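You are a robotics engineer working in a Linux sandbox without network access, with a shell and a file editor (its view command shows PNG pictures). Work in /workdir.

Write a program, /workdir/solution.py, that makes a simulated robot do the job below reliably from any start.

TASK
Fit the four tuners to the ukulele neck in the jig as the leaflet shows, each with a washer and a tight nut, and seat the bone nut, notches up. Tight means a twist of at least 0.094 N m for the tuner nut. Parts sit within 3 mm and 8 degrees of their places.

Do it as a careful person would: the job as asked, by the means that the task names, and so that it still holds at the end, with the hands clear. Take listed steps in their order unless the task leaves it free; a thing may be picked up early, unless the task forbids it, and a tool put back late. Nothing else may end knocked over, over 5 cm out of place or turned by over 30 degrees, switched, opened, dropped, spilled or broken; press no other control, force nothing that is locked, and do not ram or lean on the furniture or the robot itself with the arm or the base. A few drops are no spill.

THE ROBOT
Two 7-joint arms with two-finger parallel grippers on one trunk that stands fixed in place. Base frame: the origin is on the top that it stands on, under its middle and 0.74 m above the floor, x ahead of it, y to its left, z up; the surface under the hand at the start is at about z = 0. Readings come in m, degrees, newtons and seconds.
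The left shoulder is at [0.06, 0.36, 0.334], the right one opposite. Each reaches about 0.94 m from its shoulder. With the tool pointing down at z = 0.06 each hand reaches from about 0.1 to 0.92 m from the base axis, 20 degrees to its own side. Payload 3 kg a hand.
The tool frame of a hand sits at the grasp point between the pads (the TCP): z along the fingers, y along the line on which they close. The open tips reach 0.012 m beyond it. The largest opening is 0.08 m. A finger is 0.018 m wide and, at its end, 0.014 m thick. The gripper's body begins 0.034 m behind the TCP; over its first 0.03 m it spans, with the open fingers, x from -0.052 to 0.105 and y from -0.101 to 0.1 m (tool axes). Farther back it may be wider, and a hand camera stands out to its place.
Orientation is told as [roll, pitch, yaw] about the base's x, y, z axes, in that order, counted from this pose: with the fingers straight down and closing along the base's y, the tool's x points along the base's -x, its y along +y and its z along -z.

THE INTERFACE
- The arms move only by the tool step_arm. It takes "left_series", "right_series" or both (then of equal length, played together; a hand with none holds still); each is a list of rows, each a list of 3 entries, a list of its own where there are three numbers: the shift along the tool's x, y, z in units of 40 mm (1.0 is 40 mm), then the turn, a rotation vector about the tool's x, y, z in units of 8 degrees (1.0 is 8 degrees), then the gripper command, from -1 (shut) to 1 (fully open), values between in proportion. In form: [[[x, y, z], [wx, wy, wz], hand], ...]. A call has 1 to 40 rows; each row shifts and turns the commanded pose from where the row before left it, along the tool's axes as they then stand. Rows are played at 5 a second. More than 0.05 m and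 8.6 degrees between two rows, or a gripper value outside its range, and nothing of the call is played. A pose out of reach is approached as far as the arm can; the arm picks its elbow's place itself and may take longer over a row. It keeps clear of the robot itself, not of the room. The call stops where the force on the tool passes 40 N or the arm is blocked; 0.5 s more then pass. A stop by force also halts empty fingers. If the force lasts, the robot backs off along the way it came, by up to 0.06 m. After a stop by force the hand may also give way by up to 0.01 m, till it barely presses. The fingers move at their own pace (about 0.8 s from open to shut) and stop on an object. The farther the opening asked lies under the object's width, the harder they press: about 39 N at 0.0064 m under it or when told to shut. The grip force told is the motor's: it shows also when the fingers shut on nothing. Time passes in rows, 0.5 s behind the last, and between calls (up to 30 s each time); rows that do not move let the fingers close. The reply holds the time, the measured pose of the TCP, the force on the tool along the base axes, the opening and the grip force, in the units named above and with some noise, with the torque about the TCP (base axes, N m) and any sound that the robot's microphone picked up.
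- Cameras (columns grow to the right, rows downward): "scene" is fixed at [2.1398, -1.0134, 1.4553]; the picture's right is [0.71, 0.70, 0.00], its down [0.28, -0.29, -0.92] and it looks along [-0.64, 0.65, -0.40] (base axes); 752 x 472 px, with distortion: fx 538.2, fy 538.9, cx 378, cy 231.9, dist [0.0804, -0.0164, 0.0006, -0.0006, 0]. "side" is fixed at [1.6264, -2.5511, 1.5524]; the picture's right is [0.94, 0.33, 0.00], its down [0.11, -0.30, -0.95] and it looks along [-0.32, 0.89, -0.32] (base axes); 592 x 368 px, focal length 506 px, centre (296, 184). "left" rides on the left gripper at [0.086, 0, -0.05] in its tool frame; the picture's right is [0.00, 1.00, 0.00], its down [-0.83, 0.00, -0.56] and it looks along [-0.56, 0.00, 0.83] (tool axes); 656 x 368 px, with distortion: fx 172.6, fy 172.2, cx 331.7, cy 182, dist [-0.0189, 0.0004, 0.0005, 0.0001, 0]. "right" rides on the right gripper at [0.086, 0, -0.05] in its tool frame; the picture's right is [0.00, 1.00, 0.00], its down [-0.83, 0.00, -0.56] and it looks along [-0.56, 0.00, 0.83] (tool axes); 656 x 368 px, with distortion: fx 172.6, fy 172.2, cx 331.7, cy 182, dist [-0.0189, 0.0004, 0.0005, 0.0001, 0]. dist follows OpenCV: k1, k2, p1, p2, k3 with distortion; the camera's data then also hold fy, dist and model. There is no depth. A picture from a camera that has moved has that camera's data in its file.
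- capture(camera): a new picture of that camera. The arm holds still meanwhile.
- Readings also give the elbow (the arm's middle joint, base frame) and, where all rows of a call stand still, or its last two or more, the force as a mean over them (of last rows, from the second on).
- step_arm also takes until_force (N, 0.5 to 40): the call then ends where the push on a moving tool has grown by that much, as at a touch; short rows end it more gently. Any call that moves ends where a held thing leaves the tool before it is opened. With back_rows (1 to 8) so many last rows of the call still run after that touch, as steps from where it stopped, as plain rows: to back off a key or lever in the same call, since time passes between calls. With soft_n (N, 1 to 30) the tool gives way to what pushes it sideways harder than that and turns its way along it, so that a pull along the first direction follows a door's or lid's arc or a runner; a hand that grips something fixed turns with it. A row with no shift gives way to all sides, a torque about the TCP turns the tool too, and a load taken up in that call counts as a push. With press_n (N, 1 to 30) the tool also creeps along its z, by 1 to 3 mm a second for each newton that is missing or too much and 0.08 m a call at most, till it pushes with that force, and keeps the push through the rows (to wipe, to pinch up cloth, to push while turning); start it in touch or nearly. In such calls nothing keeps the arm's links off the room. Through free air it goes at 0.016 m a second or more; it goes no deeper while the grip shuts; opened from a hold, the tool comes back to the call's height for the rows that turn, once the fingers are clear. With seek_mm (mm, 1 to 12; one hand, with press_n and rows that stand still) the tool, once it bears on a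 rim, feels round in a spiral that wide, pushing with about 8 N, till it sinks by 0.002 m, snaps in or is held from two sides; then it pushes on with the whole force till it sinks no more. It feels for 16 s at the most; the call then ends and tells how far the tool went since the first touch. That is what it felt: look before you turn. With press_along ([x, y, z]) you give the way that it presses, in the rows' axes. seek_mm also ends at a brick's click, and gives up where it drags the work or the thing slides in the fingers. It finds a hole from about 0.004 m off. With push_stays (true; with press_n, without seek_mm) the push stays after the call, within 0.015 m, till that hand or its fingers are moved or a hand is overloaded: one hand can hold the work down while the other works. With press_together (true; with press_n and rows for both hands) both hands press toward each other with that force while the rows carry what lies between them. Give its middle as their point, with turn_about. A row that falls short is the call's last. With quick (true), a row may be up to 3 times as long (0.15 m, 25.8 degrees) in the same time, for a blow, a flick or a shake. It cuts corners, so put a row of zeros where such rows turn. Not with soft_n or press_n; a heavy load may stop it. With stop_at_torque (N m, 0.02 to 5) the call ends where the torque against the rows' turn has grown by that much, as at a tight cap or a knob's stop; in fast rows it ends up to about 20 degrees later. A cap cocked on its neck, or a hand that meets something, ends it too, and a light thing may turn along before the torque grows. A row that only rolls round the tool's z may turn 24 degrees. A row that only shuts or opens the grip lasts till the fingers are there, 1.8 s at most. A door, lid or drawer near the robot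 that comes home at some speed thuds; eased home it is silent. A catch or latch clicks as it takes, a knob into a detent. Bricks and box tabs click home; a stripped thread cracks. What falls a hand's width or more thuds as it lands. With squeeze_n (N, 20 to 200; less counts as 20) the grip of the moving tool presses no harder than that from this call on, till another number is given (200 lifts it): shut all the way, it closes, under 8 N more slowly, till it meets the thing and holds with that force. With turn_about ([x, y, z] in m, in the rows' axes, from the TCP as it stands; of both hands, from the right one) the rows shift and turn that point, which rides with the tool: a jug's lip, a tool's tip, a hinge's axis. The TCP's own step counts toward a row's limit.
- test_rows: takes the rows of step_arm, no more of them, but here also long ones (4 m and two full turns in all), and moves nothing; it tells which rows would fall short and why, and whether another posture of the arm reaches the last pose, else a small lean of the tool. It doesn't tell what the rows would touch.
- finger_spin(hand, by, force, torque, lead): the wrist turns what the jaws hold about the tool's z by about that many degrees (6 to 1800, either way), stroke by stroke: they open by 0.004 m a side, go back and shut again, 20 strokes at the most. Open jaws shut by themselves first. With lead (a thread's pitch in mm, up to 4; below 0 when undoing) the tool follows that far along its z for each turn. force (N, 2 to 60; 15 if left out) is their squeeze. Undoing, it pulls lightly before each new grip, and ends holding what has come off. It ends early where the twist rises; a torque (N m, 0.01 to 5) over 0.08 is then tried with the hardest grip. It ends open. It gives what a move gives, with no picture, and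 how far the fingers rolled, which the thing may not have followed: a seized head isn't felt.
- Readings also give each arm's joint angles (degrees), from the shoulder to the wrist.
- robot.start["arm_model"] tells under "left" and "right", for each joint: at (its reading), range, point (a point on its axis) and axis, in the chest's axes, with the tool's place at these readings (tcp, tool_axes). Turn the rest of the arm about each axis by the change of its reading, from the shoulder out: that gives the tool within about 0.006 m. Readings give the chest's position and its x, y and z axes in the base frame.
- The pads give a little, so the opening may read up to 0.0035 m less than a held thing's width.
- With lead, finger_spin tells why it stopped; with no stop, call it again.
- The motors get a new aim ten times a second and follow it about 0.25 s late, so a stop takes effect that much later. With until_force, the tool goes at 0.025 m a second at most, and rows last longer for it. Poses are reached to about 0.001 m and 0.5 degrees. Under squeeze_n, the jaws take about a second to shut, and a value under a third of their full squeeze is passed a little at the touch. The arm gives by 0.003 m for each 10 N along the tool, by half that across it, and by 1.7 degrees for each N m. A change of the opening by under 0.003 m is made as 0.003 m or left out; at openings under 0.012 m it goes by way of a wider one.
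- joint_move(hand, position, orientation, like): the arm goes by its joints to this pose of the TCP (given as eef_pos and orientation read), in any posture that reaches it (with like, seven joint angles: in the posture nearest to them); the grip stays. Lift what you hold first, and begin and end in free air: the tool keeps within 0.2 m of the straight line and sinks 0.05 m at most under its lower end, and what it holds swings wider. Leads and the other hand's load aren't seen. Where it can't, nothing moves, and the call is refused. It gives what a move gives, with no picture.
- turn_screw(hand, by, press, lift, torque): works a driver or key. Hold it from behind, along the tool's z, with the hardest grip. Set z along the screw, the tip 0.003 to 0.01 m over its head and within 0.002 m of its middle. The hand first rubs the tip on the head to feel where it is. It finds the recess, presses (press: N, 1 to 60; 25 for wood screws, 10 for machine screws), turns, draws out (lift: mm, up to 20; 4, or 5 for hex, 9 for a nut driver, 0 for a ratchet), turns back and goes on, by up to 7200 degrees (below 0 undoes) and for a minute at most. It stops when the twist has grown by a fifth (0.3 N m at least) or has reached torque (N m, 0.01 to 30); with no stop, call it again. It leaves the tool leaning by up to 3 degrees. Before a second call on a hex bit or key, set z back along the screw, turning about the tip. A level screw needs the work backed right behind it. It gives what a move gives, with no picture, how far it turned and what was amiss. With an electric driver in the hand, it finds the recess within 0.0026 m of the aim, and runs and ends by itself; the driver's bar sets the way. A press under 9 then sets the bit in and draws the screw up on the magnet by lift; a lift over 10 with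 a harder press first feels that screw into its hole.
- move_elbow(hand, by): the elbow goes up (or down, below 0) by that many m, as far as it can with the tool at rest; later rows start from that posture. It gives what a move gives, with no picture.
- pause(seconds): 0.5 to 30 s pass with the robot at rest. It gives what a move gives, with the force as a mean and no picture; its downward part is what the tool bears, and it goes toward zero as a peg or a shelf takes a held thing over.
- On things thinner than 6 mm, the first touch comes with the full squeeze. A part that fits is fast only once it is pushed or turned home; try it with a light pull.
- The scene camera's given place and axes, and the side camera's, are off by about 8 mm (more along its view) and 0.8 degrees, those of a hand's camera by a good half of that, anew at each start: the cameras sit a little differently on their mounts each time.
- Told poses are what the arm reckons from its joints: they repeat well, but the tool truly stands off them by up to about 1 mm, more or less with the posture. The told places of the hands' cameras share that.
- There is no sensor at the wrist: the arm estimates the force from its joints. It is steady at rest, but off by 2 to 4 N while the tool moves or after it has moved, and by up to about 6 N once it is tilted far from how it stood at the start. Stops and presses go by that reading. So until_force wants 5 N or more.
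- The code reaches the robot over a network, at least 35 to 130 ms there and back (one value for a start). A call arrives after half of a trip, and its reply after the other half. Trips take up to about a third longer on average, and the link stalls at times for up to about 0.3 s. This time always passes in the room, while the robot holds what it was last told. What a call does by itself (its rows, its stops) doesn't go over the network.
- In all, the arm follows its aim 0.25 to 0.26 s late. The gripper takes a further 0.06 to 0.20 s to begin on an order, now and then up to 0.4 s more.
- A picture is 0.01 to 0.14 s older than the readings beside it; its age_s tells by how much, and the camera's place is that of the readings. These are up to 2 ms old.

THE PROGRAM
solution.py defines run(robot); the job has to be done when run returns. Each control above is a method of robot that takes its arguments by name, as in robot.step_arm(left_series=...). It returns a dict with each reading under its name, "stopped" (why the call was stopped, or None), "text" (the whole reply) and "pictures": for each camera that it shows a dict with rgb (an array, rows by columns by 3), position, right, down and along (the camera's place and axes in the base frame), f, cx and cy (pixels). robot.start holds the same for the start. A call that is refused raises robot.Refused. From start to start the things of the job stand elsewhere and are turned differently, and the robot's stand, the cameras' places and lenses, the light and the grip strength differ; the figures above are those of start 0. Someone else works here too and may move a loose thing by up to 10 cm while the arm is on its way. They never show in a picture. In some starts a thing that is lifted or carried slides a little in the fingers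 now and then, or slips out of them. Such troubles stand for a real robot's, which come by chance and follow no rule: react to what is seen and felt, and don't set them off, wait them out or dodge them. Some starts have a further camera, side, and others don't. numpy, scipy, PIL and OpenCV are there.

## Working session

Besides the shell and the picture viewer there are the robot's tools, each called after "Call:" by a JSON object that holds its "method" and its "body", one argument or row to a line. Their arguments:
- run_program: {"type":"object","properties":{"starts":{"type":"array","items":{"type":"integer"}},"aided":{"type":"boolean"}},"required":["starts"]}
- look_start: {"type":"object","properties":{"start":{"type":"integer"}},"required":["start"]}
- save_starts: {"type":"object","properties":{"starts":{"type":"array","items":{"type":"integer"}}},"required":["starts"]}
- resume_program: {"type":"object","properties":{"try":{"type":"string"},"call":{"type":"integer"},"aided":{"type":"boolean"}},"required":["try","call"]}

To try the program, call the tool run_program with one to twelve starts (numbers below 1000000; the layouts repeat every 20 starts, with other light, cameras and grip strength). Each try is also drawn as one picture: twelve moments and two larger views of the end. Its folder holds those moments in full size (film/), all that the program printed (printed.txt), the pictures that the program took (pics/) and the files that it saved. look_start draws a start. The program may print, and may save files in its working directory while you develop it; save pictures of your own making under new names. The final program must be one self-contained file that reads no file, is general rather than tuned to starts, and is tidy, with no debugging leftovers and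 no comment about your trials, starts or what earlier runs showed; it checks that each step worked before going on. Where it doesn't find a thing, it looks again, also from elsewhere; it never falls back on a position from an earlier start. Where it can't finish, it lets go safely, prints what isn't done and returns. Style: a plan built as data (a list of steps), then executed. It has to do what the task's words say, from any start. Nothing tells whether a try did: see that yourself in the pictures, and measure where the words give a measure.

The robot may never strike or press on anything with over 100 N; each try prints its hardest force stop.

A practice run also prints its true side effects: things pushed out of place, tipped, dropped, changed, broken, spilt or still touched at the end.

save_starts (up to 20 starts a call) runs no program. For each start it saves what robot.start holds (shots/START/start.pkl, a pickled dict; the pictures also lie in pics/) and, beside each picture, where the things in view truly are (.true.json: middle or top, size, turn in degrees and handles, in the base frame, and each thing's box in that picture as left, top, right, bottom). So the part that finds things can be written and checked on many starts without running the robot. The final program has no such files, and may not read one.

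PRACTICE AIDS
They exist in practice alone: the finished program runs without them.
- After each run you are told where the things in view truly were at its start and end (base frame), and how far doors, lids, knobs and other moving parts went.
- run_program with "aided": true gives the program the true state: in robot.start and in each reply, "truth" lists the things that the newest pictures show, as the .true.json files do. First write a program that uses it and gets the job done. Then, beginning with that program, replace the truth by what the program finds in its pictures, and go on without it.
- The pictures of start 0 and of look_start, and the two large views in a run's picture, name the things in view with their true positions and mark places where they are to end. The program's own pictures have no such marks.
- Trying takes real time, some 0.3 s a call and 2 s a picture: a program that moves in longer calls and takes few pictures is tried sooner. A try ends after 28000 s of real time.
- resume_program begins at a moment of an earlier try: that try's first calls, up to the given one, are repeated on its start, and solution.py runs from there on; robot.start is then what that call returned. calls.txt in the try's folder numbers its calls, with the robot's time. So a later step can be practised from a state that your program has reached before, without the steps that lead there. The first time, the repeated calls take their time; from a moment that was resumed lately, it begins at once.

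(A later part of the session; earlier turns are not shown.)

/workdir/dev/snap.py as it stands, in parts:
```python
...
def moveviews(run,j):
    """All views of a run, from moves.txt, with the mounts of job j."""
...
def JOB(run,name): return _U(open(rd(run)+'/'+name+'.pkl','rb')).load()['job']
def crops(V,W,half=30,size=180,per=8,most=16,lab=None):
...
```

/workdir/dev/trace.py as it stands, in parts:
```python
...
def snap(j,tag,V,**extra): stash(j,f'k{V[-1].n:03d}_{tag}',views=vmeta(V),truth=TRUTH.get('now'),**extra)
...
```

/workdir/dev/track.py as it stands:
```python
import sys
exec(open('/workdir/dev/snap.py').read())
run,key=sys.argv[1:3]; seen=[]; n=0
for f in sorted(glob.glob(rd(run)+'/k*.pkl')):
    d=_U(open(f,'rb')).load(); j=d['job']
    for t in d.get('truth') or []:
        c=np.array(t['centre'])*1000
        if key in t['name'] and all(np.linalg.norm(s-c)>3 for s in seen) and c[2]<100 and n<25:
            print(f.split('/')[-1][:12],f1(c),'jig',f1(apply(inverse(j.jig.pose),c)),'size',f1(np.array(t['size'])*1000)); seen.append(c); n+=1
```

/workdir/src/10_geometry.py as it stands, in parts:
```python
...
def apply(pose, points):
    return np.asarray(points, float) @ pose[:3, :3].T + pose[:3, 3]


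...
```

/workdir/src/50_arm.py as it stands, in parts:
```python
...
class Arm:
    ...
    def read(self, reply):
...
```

Call:
{"method": "run_program", "body": {
  "starts": [156,176,196,216,161,177,169,168,164,172,167,173],
  "aided": true
}}

```text
start 156: the program ran to its end; ended at 1890 s after 1052 calls; force stops 1, the hardest at 40 N; side effects: none; picture: runs/047_start156/film.png
truly, at the start (base frame, m): ukulele tuner middle [0.468, -0.252, 0.032], turned -12.0 degrees; ukulele tuner middle [0.347, -0.377, 0.022], turned 148.0 degrees; ukulele tuner middle [0.4, -0.237, 0.032], turned 119.0 degrees; ukulele tuner middle [0.478, -0.397, 0.012], turned -110.0 degrees; ukulele neck middle [0.572, -0.092, 0.04], turned -91.0 degrees; brass tuner washer middle [0.425, 0.268, 0.019], turned 90.0 degrees; brass tuner washer middle [0.425, 0.314, 0.019], turned 90.0 degrees; brass tuner washer middle [0.379, 0.268, 0.019], turned 90.0 degrees; brass tuner washer middle [0.379, 0.314, 0.019], turned 90.0 degrees; white bone nut middle [0.623, 0.323, 0.015], turned 1.0 degrees; tuner nut middle [0.64, 0.258, 0.013], turned -5.0 degrees; tuner nut middle [0.394, 0.301, 0.013], turned -13.0 degrees; tuner nut middle [0.518, 0.335, 0.013], turned 131.0 degrees; tuner nut middle [0.45, 0.295, 0.013], turned 161.0 degrees; maple neck jig middle [0.425, 0.01, 0.033], turned 90.0 degrees; ukulele board middle [0.495, 0.01, 0.024], turned 90.0 degrees
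truly, at the end (base frame, m): ukulele tuner middle [0.458, -0.162, 0.069], turned 88.0 degrees; ukulele tuner middle [0.458, -0.115, 0.069], turned 88.0 degrees; ukulele tuner middle [0.394, -0.115, 0.069], turned 88.0 degrees; ukulele tuner middle [0.394, -0.161, 0.069], turned 88.0 degrees; ukulele neck middle [0.427, 0.012, 0.05], turned 90.0 degrees; brass tuner washer middle [0.445, -0.117, 0.073], turned 70.0 degrees; brass tuner washer middle [0.407, -0.163, 0.073], turned 111.0 degrees; brass tuner washer middle [0.407, -0.117, 0.073], turned 157.0 degrees; brass tuner washer middle [0.445, -0.163, 0.073], turned 49.0 degrees; white bone nut middle [0.427, -0.078, 0.078], turned -90.0 degrees; tuner nut middle [0.445, -0.117, 0.077], turned -90.0 degrees; tuner nut middle [0.445, -0.163, 0.077], turned -85.0 degrees; tuner nut middle [0.407, -0.117, 0.077], turned 29.0 degrees; tuner nut middle [0.407, -0.163, 0.077], turned 151.0 degrees
truly, parts that move: brown carton left bottom flap turns from 90 (shut) to 0 (open) degrees: -1.1 at the start, -1.1 to -1.1 on the way, -1.1 at the end; brown carton right bottom flap turns from 90 (shut) to 0 (open) degrees: 1 at the start, 1 to 1 on the way, 1 at the end
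put in tuner 1: the part does not go into its place
put on washer 1: the left arm was stopped on its way
put on washer 3: the left arm was stopped on its way
put on washer 4: the left arm was stopped on its way
put on washer 4: the jaws did not close on the part
The tuners, washers, nuts and the bone nut are fitted.

start 176: the program ran to its end; ended at 1631 s after 839 calls; force stops 0; side effects: none; picture: runs/047_start176/film.png
truly, at the start (base frame, m): ukulele tuner middle [0.468, -0.252, 0.032], turned -12.0 degrees; ukulele tuner middle [0.347, -0.377, 0.022], turned 148.0 degrees; ukulele tuner middle [0.4, -0.237, 0.032], turned 119.0 degrees; ukulele tuner middle [0.478, -0.397, 0.012], turned -110.0 degrees; ukulele neck middle [0.572, -0.092, 0.04], turned -91.0 degrees; brass tuner washer middle [0.425, 0.268, 0.019], turned 90.0 degrees; brass tuner washer middle [0.425, 0.314, 0.019], turned 90.0 degrees; brass tuner washer middle [0.379, 0.268, 0.019], turned 90.0 degrees; brass tuner washer middle [0.379, 0.314, 0.019], turned 90.0 degrees; white bone nut middle [0.623, 0.323, 0.015], turned 1.0 degrees; tuner nut middle [0.64, 0.258, 0.013], turned -5.0 degrees; tuner nut middle [0.394, 0.301, 0.013], turned -13.0 degrees; tuner nut middle [0.518, 0.335, 0.013], turned 131.0 degrees; tuner nut middle [0.45, 0.295, 0.013], turned 161.0 degrees; maple neck jig middle [0.425, 0.01, 0.033], turned 90.0 degrees; ukulele board middle [0.495, 0.01, 0.024], turned 90.0 degrees
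truly, at the end (base frame, m): ukulele tuner middle [0.459, -0.116, 0.069], turned 88.0 degrees; ukulele tuner middle [0.459, -0.161, 0.069], turned 88.0 degrees; ukulele tuner middle [0.394, -0.115, 0.069], turned 88.0 degrees; ukulele tuner middle [0.394, -0.161, 0.069], turned 88.0 degrees; ukulele neck middle [0.427, 0.012, 0.05], turned 90.0 degrees; brass tuner washer middle [0.446, -0.117, 0.073], turned 68.0 degrees; brass tuner washer middle [0.446, -0.163, 0.073], turned 22.0 degrees; brass tuner washer middle [0.408, -0.117, 0.073], turned 93.0 degrees; brass tuner washer middle [0.408, -0.163, 0.073], turned 51.0 degrees; white bone nut middle [0.428, -0.078, 0.078], turned -90.0 degrees; tuner nut middle [0.445, -0.117, 0.077], turned -87.0 degrees; tuner nut middle [0.445, -0.163, 0.077], turned -88.0 degrees; tuner nut middle [0.407, -0.117, 0.077], turned 32.0 degrees; tuner nut middle [0.407, -0.163, 0.077], turned 153.0 degrees
truly, parts that move: brown carton left bottom flap turns from 90 (shut) to 0 (open) degrees: -1.1 at the start, -1.1 to -1.1 on the way, -1.1 at the end; brown carton right bottom flap turns from 90 (shut) to 0 (open) degrees: 1 at the start, 1 to 1 on the way, 1 at the end
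The tuners, washers, nuts and the bone nut are fitted.

start 196: the program ran to its end; ended at 1626 s after 837 calls; force stops 0; side effects: none; picture: runs/047_start196/film.png
truly, at the start (base frame, m): ukulele tuner middle [0.468, -0.252, 0.032], turned -12.0 degrees; ukulele tuner middle [0.347, -0.377, 0.022], turned 148.0 degrees; ukulele tuner middle [0.4, -0.237, 0.032], turned 119.0 degrees; ukulele tuner middle [0.478, -0.396, 0.012], turned -110.0 degrees; ukulele neck middle [0.572, -0.092, 0.04], turned -91.0 degrees; brass tuner washer middle [0.425, 0.268, 0.019], turned 90.0 degrees; brass tuner washer middle [0.425, 0.314, 0.019], turned 90.0 degrees; brass tuner washer middle [0.379, 0.268, 0.019], turned 90.0 degrees; brass tuner washer middle [0.379, 0.314, 0.019], turned 90.0 degrees; white bone nut middle [0.623, 0.323, 0.015], turned 2.0 degrees; tuner nut middle [0.64, 0.258, 0.013], turned -5.0 degrees; tuner nut middle [0.394, 0.301, 0.013], turned -13.0 degrees; tuner nut middle [0.518, 0.335, 0.013], turned 131.0 degrees; tuner nut middle [0.45, 0.295, 0.013], turned 161.0 degrees; maple neck jig middle [0.425, 0.01, 0.033], turned 90.0 degrees; ukulele board middle [0.495, 0.01, 0.024], turned 90.0 degrees
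truly, at the end (base frame, m): ukulele tuner middle [0.459, -0.115, 0.069], turned 88.0 degrees; ukulele tuner middle [0.459, -0.162, 0.069], turned 88.0 degrees; ukulele tuner middle [0.394, -0.115, 0.069], turned 88.0 degrees; ukulele tuner middle [0.394, -0.161, 0.069], turned 88.0 degrees; ukulele neck middle [0.426, 0.013, 0.05], turned 90.0 degrees; brass tuner washer middle [0.408, -0.117, 0.073], turned 66.0 degrees; brass tuner washer middle [0.408, -0.163, 0.073], turned 25.0 degrees; brass tuner washer middle [0.445, -0.116, 0.073], turned 90.0 degrees; brass tuner washer middle [0.446, -0.162, 0.073], turned 35.0 degrees; white bone nut middle [0.426, -0.078, 0.078], turned -90.0 degrees; tuner nut middle [0.445, -0.117, 0.077], turned -89.0 degrees; tuner nut middle [0.446, -0.163, 0.077], turned -87.0 degrees; tuner nut middle [0.407, -0.117, 0.077], turned 30.0 degrees; tuner nut middle [0.408, -0.163, 0.077], turned 150.0 degrees
truly, parts that move: brown carton left bottom flap turns from 90 (shut) to 0 (open) degrees: -1.1 at the start, -1.1 to -1.1 on the way, -1.1 at the end; brown carton right bottom flap turns from 90 (shut) to 0 (open) degrees: 1 at the start, 1 to 1 on the way, 1 at the end
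put in tuner 4: the right arm was stopped on its way
The tuners, washers, nuts and the bone nut are fitted.

start 216: the program ran to its end; ended at 1914 s after 1089 calls; force stops 0; side effects: none; picture: runs/047_start216/film.png
truly, at the start (base frame, m): ukulele tuner middle [0.468, -0.252, 0.032], turned -12.0 degrees; ukulele tuner middle [0.347, -0.377, 0.022], turned 148.0 degrees; ukulele tuner middle [0.4, -0.237, 0.032], turned 119.0 degrees; ukulele tuner middle [0.478, -0.396, 0.012], turned -110.0 degrees; ukulele neck middle [0.572, -0.092, 0.04], turned -91.0 degrees; brass tuner washer middle [0.425, 0.268, 0.019], turned 90.0 degrees; brass tuner washer middle [0.425, 0.314, 0.019], turned 90.0 degrees; brass tuner washer middle [0.379, 0.268, 0.019], turned 90.0 degrees; brass tuner washer middle [0.379, 0.314, 0.019], turned 90.0 degrees; white bone nut middle [0.623, 0.323, 0.015], turned 2.0 degrees; tuner nut middle [0.64, 0.258, 0.013], turned -5.0 degrees; tuner nut middle [0.394, 0.301, 0.013], turned -13.0 degrees; tuner nut middle [0.518, 0.335, 0.013], turned 131.0 degrees; tuner nut middle [0.45, 0.295, 0.013], turned 161.0 degrees; maple neck jig middle [0.425, 0.01, 0.033], turned 90.0 degrees; ukulele board middle [0.495, 0.01, 0.024], turned 90.0 degrees
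truly, at the end (base frame, m): ukulele tuner middle [0.456, -0.116, 0.069], turned 87.0 degrees; ukulele tuner middle [0.456, -0.162, 0.069], turned 88.0 degrees; ukulele tuner middle [0.392, -0.114, 0.069], turned 87.0 degrees; ukulele tuner middle [0.392, -0.16, 0.069], turned 88.0 degrees; ukulele neck middle [0.426, 0.013, 0.05], turned 89.0 degrees; brass tuner washer middle [0.406, -0.117, 0.073], turned 88.0 degrees; brass tuner washer middle [0.443, -0.117, 0.073], turned 141.0 degrees; brass tuner washer middle [0.405, -0.162, 0.073], turned 78.0 degrees; brass tuner washer middle [0.443, -0.163, 0.073], turned 34.0 degrees; white bone nut middle [0.427, -0.077, 0.078], turned -90.0 degrees; tuner nut middle [0.443, -0.117, 0.077], turned -90.0 degrees; tuner nut middle [0.443, -0.163, 0.077], turned -88.0 degrees; tuner nut middle [0.405, -0.163, 0.077], turned 28.0 degrees; tuner nut middle [0.405, -0.117, 0.077], turned 149.0 degrees
truly, parts that move: brown carton left bottom flap turns from 90 (shut) to 0 (open) degrees: -1.1 at the start, -1.1 to -1.1 on the way, -1.1 at the end; brown carton right bottom flap turns from 90 (shut) to 0 (open) degrees: 1 at the start, 1 to 1 on the way, 1 at the end
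put on washer 1: the jaws did not close on the part
seat the bone nut: the left arm was stopped on its way
The tuners, washers, nuts and the bone nut are fitted.

start 161: the program ran to its end; ended at 1536 s after 722 calls; force stops 0; side effects: none; picture: runs/047_start161/film.png
truly, at the start (base frame, m): ukulele tuner middle [0.474, -0.295, 0.022], turned 32.0 degrees; ukulele tuner middle [0.562, -0.237, 0.032], turned 65.0 degrees; ukulele tuner middle [0.499, -0.192, 0.032], turned -84.0 degrees; ukulele tuner middle [0.33, -0.15, 0.032], turned 108.0 degrees; ukulele neck middle [0.61, 0.012, 0.035], turned -96.0 degrees; brass tuner washer middle [0.425, 0.368, 0.019], turned 90.0 degrees; brass tuner washer middle [0.425, 0.414, 0.019], turned 90.0 degrees; brass tuner washer middle [0.379, 0.368, 0.019], turned 90.0 degrees; brass tuner washer middle [0.379, 0.414, 0.019], turned 90.0 degrees; white bone nut middle [0.541, 0.465, 0.015], turned 145.0 degrees; tuner nut middle [0.557, 0.425, 0.013], turned 172.0 degrees; tuner nut middle [0.577, 0.502, 0.003], turned 18.0 degrees; tuner nut middle [0.447, 0.432, 0.013], turned -110.0 degrees; tuner nut middle [0.637, 0.447, 0.013], turned 27.0 degrees; ukulele board middle [0.495, 0.11, 0.024], turned 90.0 degrees; maple neck jig middle [0.425, 0.11, 0.033], turned 90.0 degrees
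truly, at the end (base frame, m): ukulele tuner middle [0.46, -0.061, 0.069], turned 88.0 degrees; ukulele tuner middle [0.459, -0.015, 0.069], turned 88.0 degrees; ukulele tuner middle [0.395, -0.015, 0.069], turned 88.0 degrees; ukulele tuner middle [0.395, -0.061, 0.069], turned 89.0 degrees; ukulele neck middle [0.428, 0.113, 0.05], turned 90.0 degrees; brass tuner washer middle [0.446, -0.016, 0.073], turned 87.0 degrees; brass tuner washer middle [0.446, -0.062, 0.073], turned 82.0 degrees; brass tuner washer middle [0.408, -0.017, 0.073], turned 100.0 degrees; brass tuner washer middle [0.408, -0.062, 0.073], turned 25.0 degrees; white bone nut middle [0.428, 0.022, 0.078], turned 90.0 degrees; tuner nut middle [0.409, -0.063, 0.077], turned 94.0 degrees; tuner nut middle [0.408, -0.017, 0.077], turned -27.0 degrees; tuner nut middle [0.446, -0.063, 0.077], turned 93.0 degrees; tuner nut middle [0.446, -0.017, 0.077], turned -28.0 degrees
truly, parts that move: brown carton left bottom flap turns from 90 (shut) to 0 (open) degrees: -1.1 at the start, -1.1 to -1.1 on the way, -1.1 at the end; brown carton right bottom flap turns from 90 (shut) to 0 (open) degrees: 1 at the start, 1 to 1 on the way, 1 at the end
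The tuners, washers, nuts and the bone nut are fitted.

start 177: the program ran to its end; ended at 1929 s after 1046 calls; force stops 0; side effects: none; picture: runs/047_start177/film.png
truly, at the start (base frame, m): ukulele tuner middle [0.445, -0.205, 0.032], turned 154.0 degrees; ukulele tuner middle [0.36, -0.286, 0.012], turned -65.0 degrees; ukulele tuner middle [0.575, -0.142, 0.032], turned -169.0 degrees; ukulele tuner middle [0.338, -0.195, 0.032], turned 165.0 degrees; ukulele neck middle [0.605, 0.178, 0.038], turned 92.0 degrees; brass tuner washer middle [0.425, 0.368, 0.019], turned 90.0 degrees; brass tuner washer middle [0.425, 0.414, 0.019], turned 90.0 degrees; brass tuner washer middle [0.379, 0.368, 0.019], turned 90.0 degrees; brass tuner washer middle [0.379, 0.414, 0.019], turned 90.0 degrees; white bone nut middle [0.659, 0.472, 0.003], turned 10.0 degrees; tuner nut middle [0.318, 0.437, 0.003], turned -25.0 degrees; tuner nut middle [0.52, 0.484, 0.003], turned -33.0 degrees; tuner nut middle [0.425, 0.426, 0.013], turned -161.0 degrees; tuner nut middle [0.49, 0.376, 0.013], turned -115.0 degrees; maple neck jig middle [0.425, 0.11, 0.033], turned 90.0 degrees; ukulele board middle [0.495, 0.11, 0.024], turned 90.0 degrees
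truly, at the end (base frame, m): ukulele tuner middle [0.456, -0.015, 0.069], turned 88.0 degrees; ukulele tuner middle [0.456, -0.061, 0.069], turned 87.0 degrees; ukulele tuner middle [0.392, -0.06, 0.069], turned 88.0 degrees; ukulele tuner middle [0.392, -0.014, 0.069], turned 88.0 degrees; ukulele neck middle [0.426, 0.114, 0.05], turned 89.0 degrees; white bone nut middle [0.426, 0.024, 0.078], turned -91.0 degrees; tuner nut middle [0.443, -0.062, 0.077], turned -152.0 degrees; tuner nut middle [0.405, -0.016, 0.077], turned -89.0 degrees; tuner nut middle [0.443, -0.016, 0.077], turned 152.0 degrees; tuner nut middle [0.405, -0.062, 0.077], turned -150.0 degrees
truly, parts that move: brown carton right bottom flap turns from 90 (shut) to 0 (open) degrees: 1 at the start, 1 to 1 on the way, 1 at the end
put in tuner 1: the part does not go into its place
put in tuner 1: the right arm was stopped on its way
put in tuner 3: the right arm was stopped on its way
The tuners, washers, nuts and the bone nut are fitted.

start 169: the program ran to its end; ended at 1498 s after 759 calls; force stops 0; side effects: none; picture: runs/047_start169/film.png
truly, at the start (base frame, m): ukulele tuner middle [0.603, -0.347, 0.032], turned 127.0 degrees; ukulele tuner middle [0.497, -0.443, 0.012], turned -59.0 degrees; ukulele tuner middle [0.375, -0.45, 0.022], turned -86.0 degrees; ukulele tuner middle [0.5, -0.28, 0.032], turned 79.0 degrees; ukulele neck middle [0.59, -0.038, 0.038], turned 90.0 degrees; brass tuner washer middle [0.425, 0.218, 0.019], turned 90.0 degrees; brass tuner washer middle [0.425, 0.264, 0.019], turned 90.0 degrees; brass tuner washer middle [0.379, 0.218, 0.019], turned 90.0 degrees; brass tuner washer middle [0.379, 0.264, 0.019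], turned 90.0 degrees; white bone nut middle [0.608, 0.204, 0.015], turned 167.0 degrees; tuner nut middle [0.413, 0.271, 0.013], turned 148.0 degrees; tuner nut middle [0.464, 0.302, 0.013], turned 50.0 degrees; tuner nut middle [0.631, 0.312, 0.013], turned -111.0 degrees; tuner nut middle [0.382, 0.353, 0.003], turned 38.0 degrees; ukulele board middle [0.495, -0.04, 0.024], turned 90.0 degrees; maple neck jig middle [0.425, -0.04, 0.033], turned 90.0 degrees
truly, at the end (base frame, m): ukulele tuner middle [0.458, -0.165, 0.069], turned 88.0 degrees; ukulele tuner middle [0.458, -0.211, 0.069], turned 88.0 degrees; ukulele tuner middle [0.393, -0.21, 0.069], turned 88.0 degrees; ukulele tuner middle [0.393, -0.164, 0.069], turned 88.0 degrees; ukulele neck middle [0.426, -0.037, 0.05], turned 90.0 degrees; brass tuner washer middle [0.407, -0.166, 0.073], turned 74.0 degrees; brass tuner washer middle [0.445, -0.166, 0.073], turned 30.0 degrees; brass tuner washer middle [0.407, -0.212, 0.073], turned 10.0 degrees; brass tuner washer middle [0.444, -0.212, 0.073], turned 39.0 degrees; white bone nut middle [0.426, -0.128, 0.078], turned 90.0 degrees; tuner nut middle [0.444, -0.213, 0.077], turned 90.0 degrees; tuner nut middle [0.406, -0.213, 0.077], turned -25.0 degrees; tuner nut middle [0.406, -0.167, 0.077], turned 150.0 degrees; tuner nut middle [0.444, -0.167, 0.077], turned -28.0 degrees
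truly, parts that move: brown carton left bottom flap turns from 90 (shut) to 0 (open) degrees: -1.1 at the start, -1.1 to -1.1 on the way, -1.1 at the end; brown carton right bottom flap turns from 90 (shut) to 0 (open) degrees: 1 at the start, 1 to 1 on the way, 1 at the end
The tuners, washers, nuts and the bone nut are fitted.

start 168: the program ran to its end; ended at 1716 s after 855 calls; force stops 0; side effects: none; picture: runs/047_start168/film.png
truly, at the start (base frame, m): ukulele tuner middle [0.243, -0.321, 0.012], turned -129.0 degrees; ukulele tuner middle [0.404, -0.294, 0.032], turned 75.0 degrees; ukulele tuner middle [0.51, -0.319, 0.032], turned -32.0 degrees; ukulele tuner middle [0.402, -0.426, 0.022], turned -51.0 degrees; ukulele neck middle [0.54, -0.038, 0.038], turned 90.0 degrees; brass tuner washer middle [0.375, 0.218, 0.019], turned 90.0 degrees; brass tuner washer middle [0.375, 0.264, 0.019], turned 90.0 degrees; brass tuner washer middle [0.329, 0.218, 0.019], turned 90.0 degrees; brass tuner washer middle [0.329, 0.264, 0.019], turned 90.0 degrees; white bone nut middle [0.301, 0.335, 0.01], turned -23.0 degrees; tuner nut middle [0.447, 0.249, 0.013], turned -174.0 degrees; tuner nut middle [0.517, 0.272, 0.013], turned 179.0 degrees; tuner nut middle [0.583, 0.319, 0.013], turned 40.0 degrees; tuner nut middle [0.314, 0.244, 0.013], turned -18.0 degrees; ukulele board middle [0.445, -0.04, 0.024], turned 90.0 degrees; maple neck jig middle [0.375, -0.04, 0.033], turned 90.0 degrees
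truly, at the end (base frame, m): ukulele tuner middle [0.406, -0.212, 0.069], turned 87.0 degrees; ukulele tuner middle [0.407, -0.166, 0.069], turned 88.0 degrees; ukulele tuner middle [0.342, -0.165, 0.069], turned 88.0 degrees; ukulele tuner middle [0.342, -0.211, 0.069], turned 88.0 degrees; ukulele neck middle [0.375, -0.039, 0.05], turned 90.0 degrees; brass tuner washer middle [0.355, -0.167, 0.073], turned 72.0 degrees; brass tuner washer middle [0.393, -0.213, 0.073], turned 49.0 degrees; brass tuner washer middle [0.393, -0.167, 0.073], turned 74.0 degrees; brass tuner washer middle [0.355, -0.214, 0.073], turned 79.0 degrees; white bone nut middle [0.375, -0.129, 0.078], turned 89.0 degrees; tuner nut middle [0.355, -0.214, 0.077], turned 118.0 degrees; tuner nut middle [0.355, -0.167, 0.077], turned 62.0 degrees; tuner nut middle [0.393, -0.168, 0.077], turned -28.0 degrees; tuner nut middle [0.393, -0.214, 0.077], turned -29.0 degrees
truly, parts that move: brown carton right bottom flap turns from 90 (shut) to 0 (open) degrees: 1 at the start, 1 to 1 on the way, 1 at the end; brown carton left bottom flap turns from 90 (shut) to 0 (open) degrees: -1.1 at the start, -1.1 to -1.1 on the way, -1.1 at the end
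screw on and tighten nut 3: the left arm was stopped on its way
The tuners, washers, nuts and the bone nut are fitted.

start 164: the program ran to its end; ended at 4824 s after 3780 calls; force stops 1, the hardest at 40 N; side effects: none; picture: runs/047_start164/film.png
truly, at the start (base frame, m): ukulele tuner middle [0.29, -0.362, 0.032], turned 158.0 degrees; ukulele tuner middle [0.441, -0.446, 0.022], turned 108.0 degrees; ukulele tuner middle [0.382, -0.333, 0.032], turned 141.0 degrees; ukulele tuner middle [0.38, -0.423, 0.025], turned 153.0 degrees; ukulele neck middle [0.514, -0.081, 0.038], turned 83.0 degrees; brass tuner washer middle [0.375, 0.218, 0.019], turned 90.0 degrees; brass tuner washer middle [0.375, 0.264, 0.019], turned 90.0 degrees; brass tuner washer middle [0.329, 0.218, 0.019], turned 90.0 degrees; brass tuner washer middle [0.329, 0.264, 0.019], turned 90.0 degrees; white bone nut middle [0.455, 0.324, 0.013], turned -150.0 degrees; tuner nut middle [0.332, 0.286, 0.013], turned -129.0 degrees; tuner nut middle [0.341, 0.234, 0.013], turned 116.0 degrees; tuner nut middle [0.299, 0.226, 0.013], turned 129.0 degrees; tuner nut middle [0.492, 0.236, 0.013], turned -26.0 degrees; ukulele board middle [0.445, -0.04, 0.024], turned 90.0 degrees; maple neck jig middle [0.375, -0.04, 0.033], turned 90.0 degrees
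truly, at the end (base frame, m): ukulele tuner middle [0.408, -0.211, 0.069], turned 89.0 degrees; ukulele tuner middle [0.408, -0.165, 0.069], turned 88.0 degrees; ukulele tuner middle [0.343, -0.164, 0.069], turned 89.0 degrees; ukulele tuner middle [0.343, -0.21, 0.069], turned 88.0 degrees; ukulele neck middle [0.377, -0.037, 0.05], turned 89.0 degrees; brass tuner washer middle [0.357, -0.166, 0.073], turned 79.0 degrees; brass tuner washer middle [0.394, -0.213, 0.073], turned 35.0 degrees; brass tuner washer middle [0.356, -0.212, 0.073], turned 59.0 degrees; brass tuner washer middle [0.394, -0.167, 0.073], turned 8.0 degrees; white bone nut middle [0.376, -0.128, 0.078], turned 89.0 degrees; tuner nut middle [0.356, -0.213, 0.077], turned 174.0 degrees; tuner nut middle [0.394, -0.166, 0.077], turned -151.0 degrees; tuner nut middle [0.394, -0.212, 0.077], turned 33.0 degrees; tuner nut middle [0.356, -0.166, 0.077], turned 2.0 degrees
truly, parts that move: brown carton left bottom flap turns from 90 (shut) to 0 (open) degrees: -1.1 at the start, -1.1 to -1.1 on the way, -1.1 at the end; brown carton right bottom flap turns from 90 (shut) to 0 (open) degrees: 1 at the start, 1 to 1 on the way, 1 at the end
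put on washer 2: the left arm was stopped on its way
put on washer 4: no loose washer was found
put on washer 4: no loose washer was found
put on washer 4: no loose washer was found
put on washer 4: no loose washer was found
put on washer 4: no loose washer was found
put on washer 4: no loose washer was found
put on washer 4: no loose washer was found
put on washer 4: no loose washer was found
put on washer 4: no loose washer was found
screw on and tighten nut 2: the part did not come up with the jaws
seat the bone nut: the part does not go into its place
seat the bone nut: the left arm was stopped on its way
The tuners, washers, nuts and the bone nut are fitted.

start 172: the program ran to its end; ended at 1574 s after 791 calls; force stops 0; side effects: none; picture: runs/047_start172/film.png
truly, at the start (base frame, m): ukulele tuner middle [0.513, -0.332, 0.022], turned 112.0 degrees; ukulele tuner middle [0.441, -0.311, 0.026], turned 112.0 degrees; ukulele tuner middle [0.374, -0.317, 0.026], turned 145.0 degrees; ukulele tuner middle [0.334, -0.201, 0.032], turned -127.0 degrees; ukulele neck middle [0.573, -0.033, 0.038], turned 91.0 degrees; brass tuner washer middle [0.375, 0.318, 0.019], turned 90.0 degrees; brass tuner washer middle [0.375, 0.364, 0.019], turned 90.0 degrees; brass tuner washer middle [0.329, 0.318, 0.019], turned 90.0 degrees; brass tuner washer middle [0.329, 0.364, 0.019], turned 90.0 degrees; white bone nut middle [0.298, 0.361, 0.015], turned -24.0 degrees; tuner nut middle [0.427, 0.428, 0.003], turned 164.0 degrees; tuner nut middle [0.355, 0.43, 0.003], turned -119.0 degrees; tuner nut middle [0.594, 0.319, 0.013], turned 85.0 degrees; tuner nut middle [0.447, 0.316, 0.013], turned -161.0 degrees; ukulele board middle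 [0.445, 0.06, 0.024], turned 90.0 degrees; maple neck jig middle [0.375, 0.06, 0.033], turned 90.0 degrees
truly, at the end (base frame, m): ukulele tuner middle [0.408, -0.066, 0.069], turned 87.0 degrees; ukulele tuner middle [0.408, -0.112, 0.069], turned 88.0 degrees; ukulele tuner middle [0.344, -0.111, 0.069], turned 89.0 degrees; ukulele tuner middle [0.344, -0.065, 0.069], turned 88.0 degrees; ukulele neck middle [0.377, 0.062, 0.05], turned 90.0 degrees; brass tuner washer middle [0.395, -0.067, 0.073], turned 69.0 degrees; brass tuner washer middle [0.395, -0.113, 0.073], turned 39.0 degrees; brass tuner washer middle [0.357, -0.067, 0.073], turned 104.0 degrees; brass tuner washer middle [0.357, -0.113, 0.073], turned 25.0 degrees; white bone nut middle [0.377, -0.029, 0.078], turned 90.0 degrees; tuner nut middle [0.395, -0.067, 0.077], turned 151.0 degrees; tuner nut middle [0.357, -0.067, 0.077], turned -147.0 degrees; tuner nut middle [0.395, -0.113, 0.077], turned 29.0 degrees; tuner nut middle [0.357, -0.113, 0.077], turned -149.0 degrees
truly, parts that move: brown carton right bottom flap turns from 90 (shut) to 0 (open) degrees: 1 at the start, 1 to 1 on the way, 1 at the end; brown carton left bottom flap turns from 90 (shut) to 0 (open) degrees: -1.1 at the start, -1.1 to -1.1 on the way, -1.1 at the end
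The tuners, washers, nuts and the bone nut are fitted.

start 167: the program ran to its end; ended at 1583 s after 802 calls; force stops 2, the hardest at 40 N; side effects: none; picture: runs/047_start167/film.png
truly, at the start (base frame, m): ukulele tuner middle [0.567, -0.347, 0.032], turned 8.0 degrees; ukulele tuner middle [0.332, -0.34, 0.032], turned -81.0 degrees; ukulele tuner middle [0.428, -0.367, 0.026], turned 140.0 degrees; ukulele tuner middle [0.352, -0.239, 0.032], turned 42.0 degrees; ukulele neck middle [0.608, 0.048, 0.023], turned 108.0 degrees; brass tuner washer middle [0.425, 0.268, 0.019], turned 90.0 degrees; brass tuner washer middle [0.425, 0.314, 0.019], turned 90.0 degrees; brass tuner washer middle [0.379, 0.268, 0.019], turned 90.0 degrees; brass tuner washer middle [0.379, 0.314, 0.019], turned 90.0 degrees; white bone nut middle [0.365, 0.354, 0.015], turned -31.0 degrees; tuner nut middle [0.406, 0.354, 0.013], turned -65.0 degrees; tuner nut middle [0.323, 0.376, 0.003], turned -51.0 degrees; tuner nut middle [0.325, 0.279, 0.003], turned 138.0 degrees; tuner nut middle [0.505, 0.342, 0.013], turned -178.0 degrees; ukulele board middle [0.495, 0.01, 0.024], turned 90.0 degrees; maple neck jig middle [0.425, 0.01, 0.033], turned 90.0 degrees
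truly, at the end (base frame, m): ukulele tuner middle [0.459, -0.116, 0.069], turned 88.0 degrees; ukulele tuner middle [0.459, -0.161, 0.069], turned 88.0 degrees; ukulele tuner middle [0.395, -0.161, 0.069], turned 88.0 degrees; ukulele tuner middle [0.395, -0.115, 0.069], turned 88.0 degrees; ukulele neck middle [0.428, 0.013, 0.05], turned 90.0 degrees; brass tuner washer middle [0.408, -0.117, 0.073], turned 81.0 degrees; brass tuner washer middle [0.408, -0.163, 0.073], turned 24.0 degrees; brass tuner washer middle [0.446, -0.117, 0.073], turned 77.0 degrees; brass tuner washer middle [0.446, -0.163, 0.073], turned 47.0 degrees; white bone nut middle [0.428, -0.078, 0.078], turned -90.0 degrees; tuner nut middle [0.446, -0.163, 0.077], turned -147.0 degrees; tuner nut middle [0.408, -0.163, 0.077], turned -148.0 degrees; tuner nut middle [0.446, -0.117, 0.077], turned -26.0 degrees; tuner nut middle [0.408, -0.117, 0.077], turned 92.0 degrees
truly, parts that move: brown carton left bottom flap turns from 90 (shut) to 0 (open) degrees: -1.1 at the start, -1.1 to -1.1 on the way, -1.1 at the end; brown carton right bottom flap turns from 90 (shut) to 0 (open) degrees: 1 at the start, 1 to 1 on the way, 1 at the end
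screw on and tighten nut 4: the part has moved
The tuners, washers, nuts and the bone nut are fitted.

start 173: the program ran to its end; ended at 1538 s after 783 calls; force stops 0; side effects: none; picture: runs/047_start173/film.png
truly, at the start (base frame, m): ukulele tuner middle [0.625, -0.275, 0.032], turned 93.0 degrees; ukulele tuner middle [0.56, -0.351, 0.032], turned -3.0 degrees; ukulele tuner middle [0.508, -0.425, 0.025], turned 158.0 degrees; ukulele tuner middle [0.451, -0.336, 0.032], turned -73.0 degrees; ukulele neck middle [0.59, -0.038, 0.038], turned 90.0 degrees; brass tuner washer middle [0.425, 0.218, 0.019], turned 90.0 degrees; brass tuner washer middle [0.425, 0.264, 0.019], turned 90.0 degrees; white bone nut middle [0.485, 0.323, 0.014], turned -4.0 degrees; tuner nut middle [0.647, 0.256, 0.013], turned -26.0 degrees; tuner nut middle [0.605, 0.331, 0.003], turned 149.0 degrees; maple neck jig middle [0.425, -0.04, 0.033], turned 90.0 degrees; ukulele board middle [0.495, -0.04, 0.024], turned 90.0 degrees
truly, at the end (base frame, m): ukulele tuner middle [0.457, -0.211, 0.069], turned 88.0 degrees; ukulele tuner middle [0.457, -0.166, 0.069], turned 87.0 degrees; ukulele tuner middle [0.393, -0.21, 0.069], turned 88.0 degrees; ukulele tuner middle [0.393, -0.164, 0.069], turned 87.0 degrees; ukulele neck middle [0.427, -0.038, 0.05], turned 89.0 degrees; brass tuner washer middle [0.444, -0.166, 0.073], turned 55.0 degrees; brass tuner washer middle [0.444, -0.213, 0.073], turned 47.0 degrees; brass tuner washer middle [0.406, -0.166, 0.073], turned 86.0 degrees; brass tuner washer middle [0.406, -0.213, 0.073], turned 67.0 degrees; white bone nut middle [0.426, -0.128, 0.078], turned -91.0 degrees; tuner nut middle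 [0.406, -0.167, 0.077], turned -28.0 degrees; tuner nut middle [0.406, -0.212, 0.077], turned -89.0 degrees; tuner nut middle [0.444, -0.213, 0.077], turned 92.0 degrees; tuner nut middle [0.444, -0.167, 0.077], turned 92.0 degrees
truly, parts that move: brown carton left bottom flap turns from 90 (shut) to 0 (open) degrees: -1.1 at the start, -1.1 to -1.1 on the way, -1.1 at the end; brown carton right bottom flap turns from 90 (shut) to 0 (open) degrees: 1 at the start, 1 to 1 on the way, 1 at the end
The tuners, washers, nuts and the bone nut are fitted.
```

```bash
cd /workdir; grep -H "STOP\|JOINT\|SOUND" runs/047*/log.txt | grep -v "held thing\|left the tool\|no longer" | sed 's/runs.047_start//; s/.log.txt//' | cut -c1-150; echo; python3 dev/track.py 047_start164 washer; awk '/== 12 /,/== 15 /' runs/047_start164/log.txt | grep -v "take.*False\|   jig\|  jig" | cut -c1-120 | head -70
```

```text
156:   JOINT 315 [47.9, -28.6, -67.0, 141.2, -32.5, 55.3, -41.6] None
156:   JOINT 758 [29.1, -17.0, -49.5, 142.3, -16.8, 50.2, -53.3] None
156:   STOP 789 step_arm stopped in row 1 (left hand): the force on the tool passed its limit at 40 N (the readings are from after the 
164:   JOINT 519 [28.7, -17.0, -49.0, 142.3, -16.7, 50.1, -53.1] None
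164:   JOINT 1308 [28.6, -17.2, -49.0, 142.4, -17.0, 50.2, -52.9] None
164:   JOINT 2316 [29.0, -17.2, -49.6, 142.3, -16.9, 50.1, -53.2] None
164:   JOINT 2924 [28.6, -17.1, -48.9, 142.4, -16.9, 50.1, -52.8] None
164:   STOP 3480 step_arm stopped in row 1 (left hand): the force on the tool passed its limit at 40 N (the readings are from after the 
167:   STOP 584 step_arm stopped in row 1 (left hand): the force on the tool passed its limit at 40 N (the readings are from after the 
168:   JOINT 721 [29.0, -17.1, -49.3, 142.3, -16.8, 50.1, -53.3] None
176:   JOINT 265 [28.6, -17.0, -49.0, 142.3, -16.7, 50.1, -53.4] None
177:   STOP 267 step_arm stopped in row 32 (right hand): the arm was blocked; the commanded pose is now the measured one
177:   JOINT 280 [55.2, -38.7, -72.4, 139.8, -42.4, 61.8, -34.1] None
177:   JOINT 310 [55.2, -38.4, -72.5, 139.8, -42.4, 61.6, -34.2] None
177:   JOINT 907 [55.2, -38.6, -72.4, 139.9, -42.7, 61.5, -34.2] None
177:   JOINT 929 [55.0, -38.6, -72.4, 139.9, -42.2, 61.6, -34.5] None
177:   JOINT 980 [55.2, -38.6, -72.4, 139.8, -42.5, 61.7, -34.3] None
177:   JOINT 1002 [55.1, -38.6, -72.4, 139.9, -42.3, 61.5, -34.5] None
196:   JOINT 264 [47.4, -28.1, -66.7, 141.2, -31.7, 55.2, -42.2] None
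216:   JOINT 916 [24.2, -15.7, -44.7, 142.5, -14.6, 49.6, -54.9] None

k013_notice. (375.0 218.0 19.0) jig (-1.3 258.7 19.0) size (17.0 17.0 2.0)
k013_notice. (375.0 264.0 19.0) jig (-1.5 304.7 19.0) size (17.0 17.0 2.0)
k035_hold.pk (329.0 218.0 19.0) jig (-46.5 258.0 19.0) size (17.0 17.0 2.0)
k035_hold.pk (329.0 264.0 19.0) jig (-46.5 304.0 19.0) size (17.0 17.0 2.0)
k094_jig.pkl (395.0 -213.0 73.0) jig (18.2 -172.5 73.0) size (17.0 17.0 2.0)
k1002_look15 (357.0 -167.0 73.0) jig (-19.6 -126.3 73.0) size (17.0 17.0 2.0)
k1002_look15 (357.0 -213.0 73.0) jig (-19.6 -172.3 73.0) size (17.0 17.0 2.0)
k1002_look15 (395.0 -168.0 73.0) jig (18.4 -127.3 73.0) size (17.0 17.0 2.0)
k104_hold.pk (355.0 -202.0 73.0) jig (-23.5 -161.9 73.0) size (17.0 17.0 2.0)
k985_hold.pk (357.0 -215.0 88.0) jig (-19.5 -174.7 88.0) size (17.0 17.0 2.0)
k985_hold.pk (355.0 -201.0 98.0) jig (-21.4 -160.7 98.0) size (17.0 17.0 2.0)
== 12 put on washer 2 call 364 real 629
  look 97 washer (-46.9 304.4 18.0) y-10 t0 s0.76 true+1.2 moved 0.7
  look 97 washer (-47.0 258.9 18.0) y11 t0 s0.78 true+45.0 moved 0.3
  look 97 nut (-44.8 326.6 9.2) y22 t2 s0.79 true+0.7 moved 0.2
  look 97 nut (-35.3 274.7 10.0) y25 t0 s0.84 true+0.8 moved 0.2
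  look 97 nut (-77.0 266.9 10.0) y38 t0 s0.65 true+1.1 moved 0.3
  hover 98 m0.63 w68 (-1.6 1.3 0.0)
  take left washer True tilt 0 yaw -70 open+14 cost 0 w14.9 miss (0.2 0.0 0.3)
   STOP 388 step_arm stopped in row 5 (left hand): the held thing left the tool; the commanded pose is now the measured 
!! 388 put on washer 2: the left arm was stopped on its way
  set aside washer (160.7 242.5 16.8) y60 t0 s0.76 true+428.1
  look 102 washer (-50.9 257.8 18.0) y-5 t0 s0.86 true+0.6 moved 0.8
  look 102 washer (-5.5 257.9 18.0) y-14 t0 s0.79 true+0.3 moved 0.6
  look 102 nut (-39.0 274.7 9.4) y-153 t6 s0.86 true+0.7 moved 0.7
  look 102 nut (-80.7 265.8 10.0) y39 t0 s0.86 true+0.8 moved 0.5
  hover 103 m0.76 w69 (-0.3 1.6 0.0)
  take left washer True tilt 0 yaw -96 open+14 cost 40 w15.8 miss (0.5 0.0 0.3)
  hold 104 m0.55 w14.9 true (-2.7 -0.3 -1.5) 
  hold 105 m0.50 w14.9 true (-2.2 -0.5 -1.3) 
   tap (-0.2 -0.1 9.7)
  look 108 washer (-19.3 -172.8 72.0) y-16 t0 s0.51 true+1.3 moved 1.1
== 13 put on washer 3 call 443 real 753
  look 111 washer (1.0 259.1 18.0) y-14 t0 s0.68 true+0.9 moved 1.1
  look 111 nut (-33.8 274.4 8.9) y26 t2 s0.78 true+0.8 moved 0.8
  hover 112 m0.62 w67 (-0.4 0.4 0.0)
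  take left washer True tilt 15 yaw -82 open+14 cost 8 w15.8 miss (-1.0 0.0 0.8)
   tap (-0.8 -0.3 9.5)
  look 117 washer (-19.2 -127.4 72.0) y0 t0 s0.39 true+0.8 moved 1.6
== 14 put on washer 4 call 491 real 814
  look 120 washer (157.1 230.5 10.0) y5 t0 s0.00 moved 14.9
  forget washer (163.6 242.1 16.8) y60 t0 s0.76
  look 120 nut (114.8 276.9 8.5) y5 t4 s0.78 true+1.4 moved 1.7
 survey (166.1 240.5 17.6)
  hunch washer (0.1 305.8 17.0) y-6 t13 s0.34
   JOINT 519 [28.7, -17.0, -49.0, 142.3, -16.7, 50.1, -53.1] None
  look 128 washer (0.2 303.4 12.2) y-24 t23 s0.00 moved 5.5
  forget washer (0.1 305.8 17.0) y-6 t13 s0.34
  look 128 nut (-44.7 325.0 8.4) y23 t5 s0.83 true+51.8 moved 1.1
  look 128 nut (-36.3 273.3 8.8) y27 t2 s0.82 true+1.2 moved 1.1
 survey (70.0 350.0 10.0)
 survey (70.0 110.0 10.0)
  hunch washer (-47.8 304.9 18.0) y4 t0 s0.38 true+437.1
  look 141 washer (-50.0 303.3 15.0) y-9 t15 s0.00 moved 4.0
  forget washer (-47.8 304.9 18.0) y4 t0 s0.38
  look 141 nut (-44.7 325.5 9.1) y21 t2 s0.88 true+1.3 moved 0.7
  look 141 nut (-35.7 273.3 9.2) y-154 t2 s0.85 true+1.2 moved 1.1
  look 141 nut (-77.9 265.3 8.9) y38 t1 s0.87 true+1.3 moved 1.2
 survey (70.0 -110.0 10.0)
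 survey (70.0 -350.0 10.0)
!! 599 put on washer 4: no loose washer was found
 survey (166.1 240.5 17.6)
  noticed 156 bone nut (4.8 200.5 89.0) y-90 t180 s0.57 true+193.5
  noticed 156 nut (-44.9 325.6 8.6) y24 t0 s0.78 true+1.5
  noticed 156 nut (-35.9 273.7 8.6) y-30 t1 s0.77 true+1.4
  noticed 156 nut (115.1 275.8 8.8) y65 t1 s0.76 true+1.3
  hunch washer (-44.5 90.0 21.6) y-6 t14 s0.35 true+224.9
  hunch washer (-44.4 72.5 21.0) y-19 t14 s0.35 true+208.2
  hunch washer (-31.4 202.6 23.0) y0 t0 s0.00 true+334.4
  look 159 washer (-53.4 81.3 22.0) y11 t0 s0.00 true+217.8 moved 12.3
  forget washer (-44.5 90.0 21.6) y-6 t14 s0.35 true+224.9
  look 162 washer (-53.4 74.8 22.0) y14 t0 s0.00 true+211.6 moved 9.3
  forget washer (-44.4 72.5 21.0) y-19 t14 s0.35 true+208.2
  look 165 washer (-35.9 192.0 20.4) y-1 t14 s0.00 true+324.3 moved 12.0
  forget washer (-31.4 202.6 23.0) y0 t0 s0.00 true+334.4
  look 165 bone nut (-3.3 198.3 89.0) y-90 t180 s0.25 true+198.5 moved 8.4
  forget bone nut (4.8 200.5 89.0) y-90 t180 s0.57 true+193.5
  look 168 washer (-54.3 205.0 23.6) y9 t22 s0.00 true+338.0 moved 7.6
  forget washer (-49.4 204.1 29.0) y0 t0 s0.00 true+336.1
  look 171 washer (36.4 202.2 22.0) y-19 t0 s0.00 true+338.6 moved 7.8
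  forget washer (28.6 202.8 23.0) y0 t0 s0.00 true+337.8
```

```bash
cd /workdir; awk '$1>=384 && $1<=420' runs/047_start164/moves.txt | sed 's/step_arm//; s/ j (.*)//; s/F ([^)]*)//' | cut -c1-130 | head -26; grep -n "search head\|!! .*washer 4\|noticed.*washer\|take left washer True" runs/047_start164/log.txt | tail -8; awk '/!! 2[0-9][0-9][0-9] put on washer 4/{n++} n>=3' runs/047_start164/log.txt | grep "washer" | grep -v "forget\|s0.00\|False" | tail -22 | cut -c1-110; cat > /tmp/t12.py <<'E'
exec(open('/workdir/dev/snap.py').read())
run='047_start164'; j=JOB(run,'step14'); V=moveviews(run,j); ns=[99,104,105,106,107,108,115,116,117]
crops([V[n] for n in ns],apply(j.jig.pose,(-21,-165,73)),half=40,size=240,per=5,lab=ns)
E
rm -f v/a.png; OMP_NUM_THREADS=1 python3 /tmp/t12.py
```

```text
385  left 16  (491.1 -213.9 116.6) (0.1 0.2 -110.5)  w14.9 
386 capture 99 left
388  left 6  (359.6 -213.6 116.3) (0.1 -0.2 -120.3)  w0.6: the held thing left the tool; the commanded pose is now the 
389 pause right 0 {'seconds': 1} (479.9 -520.8 260.1) (0.0 0.2 44.8)  w16.7 
390  left 8 {'until_force': 15} (359.1 -213.4 160.8) (0.0 -0.1 -120.3)  w0.6 
393  left 21  (541.6 200.5 43.2) (-0.2 0.0 -0.3)  w0.6 
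394  left 9 {'until_force': 7} (541.3 201.6 23.4) (-0.2 0.0 0.2)  w0.6 
395  left 1 {'squeeze_n': 200} (541.3 201.6 23.4) (-0.2 0.0 0.2)  w25.7 
396  left 6  (541.4 201.7 53.5) (-0.2 0.0 0.2)  w25.7 
398  left 15  (335.3 219.8 75.0) (0.3 -0.2 45.0)  w25.7 
399 capture 100 left
401  left 5  (419.9 226.9 75.1) (0.3 -0.1 45.0)  w25.7 
402 capture 101 left
404  left 4  (395.0 279.9 73.9) (-0.2 0.2 45.3)  w25.7 
405 capture 102 left
408  left 20  (329.4 217.6 70.6) (0.1 -0.1 -95.4)  w30.7 
409 capture 103 left
410  left 5  (329.4 217.2 50.8) (0.1 -0.2 -95.4)  w30.7 
411  left 8 {'until_force': 8} (329.1 217.3 29.8) (0.1 -0.1 -95.4)  w30.7 
412  left 3  (329.1 217.3 29.8) (0.1 -0.1 -95.4)  w30.7 
413  left 3  (330.4 217.5 29.8) (0.1 -0.1 -95.4)  w30.7 
414  left 3  (329.6 217.3 30.4) (0.1 -0.1 -95.4)  w30.7 
415  left 1 {'squeeze_n': 20} (329.6 217.3 30.3) (0.1 -0.1 -95.4)  w15.8 
416  left 6  (329.6 217.2 54.7) (0.1 -0.1 -95.4)  w15.8 
418  left 7  (495.2 216.7 75.1) (0.2 0.0 -76.1)  w14.9 
420  left 16  (493.1 -215.1 121.1) (-0.2 0.3 -111.1)  w14.9 
379:!! 1440 put on washer 4: no loose washer was found
498:!! 1864 put on washer 4: no loose washer was found
605:!! 2246 put on washer 4: no loose washer was found
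612:!! 2331 put on washer 4: no loose washer was found
698:!! 2636 put on washer 4: no loose washer was found
777:!! 2933 put on washer 4: no loose washer was found
836:  noticed 968 washer (-21.9 -161.7 72.0) y17 t0 s0.48 true+0.4
839: search head
!! 2636 put on washer 4: no loose washer was found
  look 811 washer (-43.7 78.2 21.9) y-6 t14 s0.23 true+213.4 moved 12.6
  look 874 washer (-61.3 -120.7 18.5) y107 t90 s0.21 true+68.5 moved 13.0
  hunch washer (-52.2 -127.5 20.4) y-6 t18 s0.33 true+61.1
  look 891 washer (-24.2 -140.8 78.9) y-172 t48 s0.22 true+15.3 moved 11.0
!! 2933 put on washer 4: no loose washer was found
  hunch washer (-61.2 199.4 19.5) y-7 t43 s0.37 true+334.2
  look 908 washer (-44.7 175.0 32.8) y1 t18 s0.18 true+306.3 moved 11.0
  hunch washer (-37.5 81.7 22.0) y3 t0 s0.32 true+216.2
  look 954 washer (-47.6 78.6 25.2) y-12 t17 s0.26 true+213.7 moved 10.8
  look 957 washer (-40.7 78.8 22.0) y1 t0 s0.22 true+213.8 moved 12.4
  noticed 968 washer (-21.9 -161.7 72.0) y17 t0 s0.48 true+0.4
  look 971 washer (-21.9 -161.2 71.4) y19 t6 s0.37 true+1.1 moved 0.7
  hunch washer (-21.0 -161.0 72.0) y-0 t0 s0.54 true+0.9
  look 977 washer (-21.5 -161.5 72.0) y7 t0 s0.59 true+0.3 moved 0.7
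  look 980 washer (-21.9 -161.3 71.5) y8 t7 s0.63 true+1.0 moved 0.7
  look 983 washer (-21.6 -161.2 72.0) y-3 t0 s0.68 true+0.6 moved 0.6
  take right washer True tilt 0 yaw -258 open+14 cost 40 w15.2 miss (-0.4 0.0 -0.0)
  look 989 washer (18.2 -126.5 72.0) y-30 t0 s0.68 true+0.4 moved 1.4
!! 3780 The tuners, washers, nuts and the bone nut are fitted.
```

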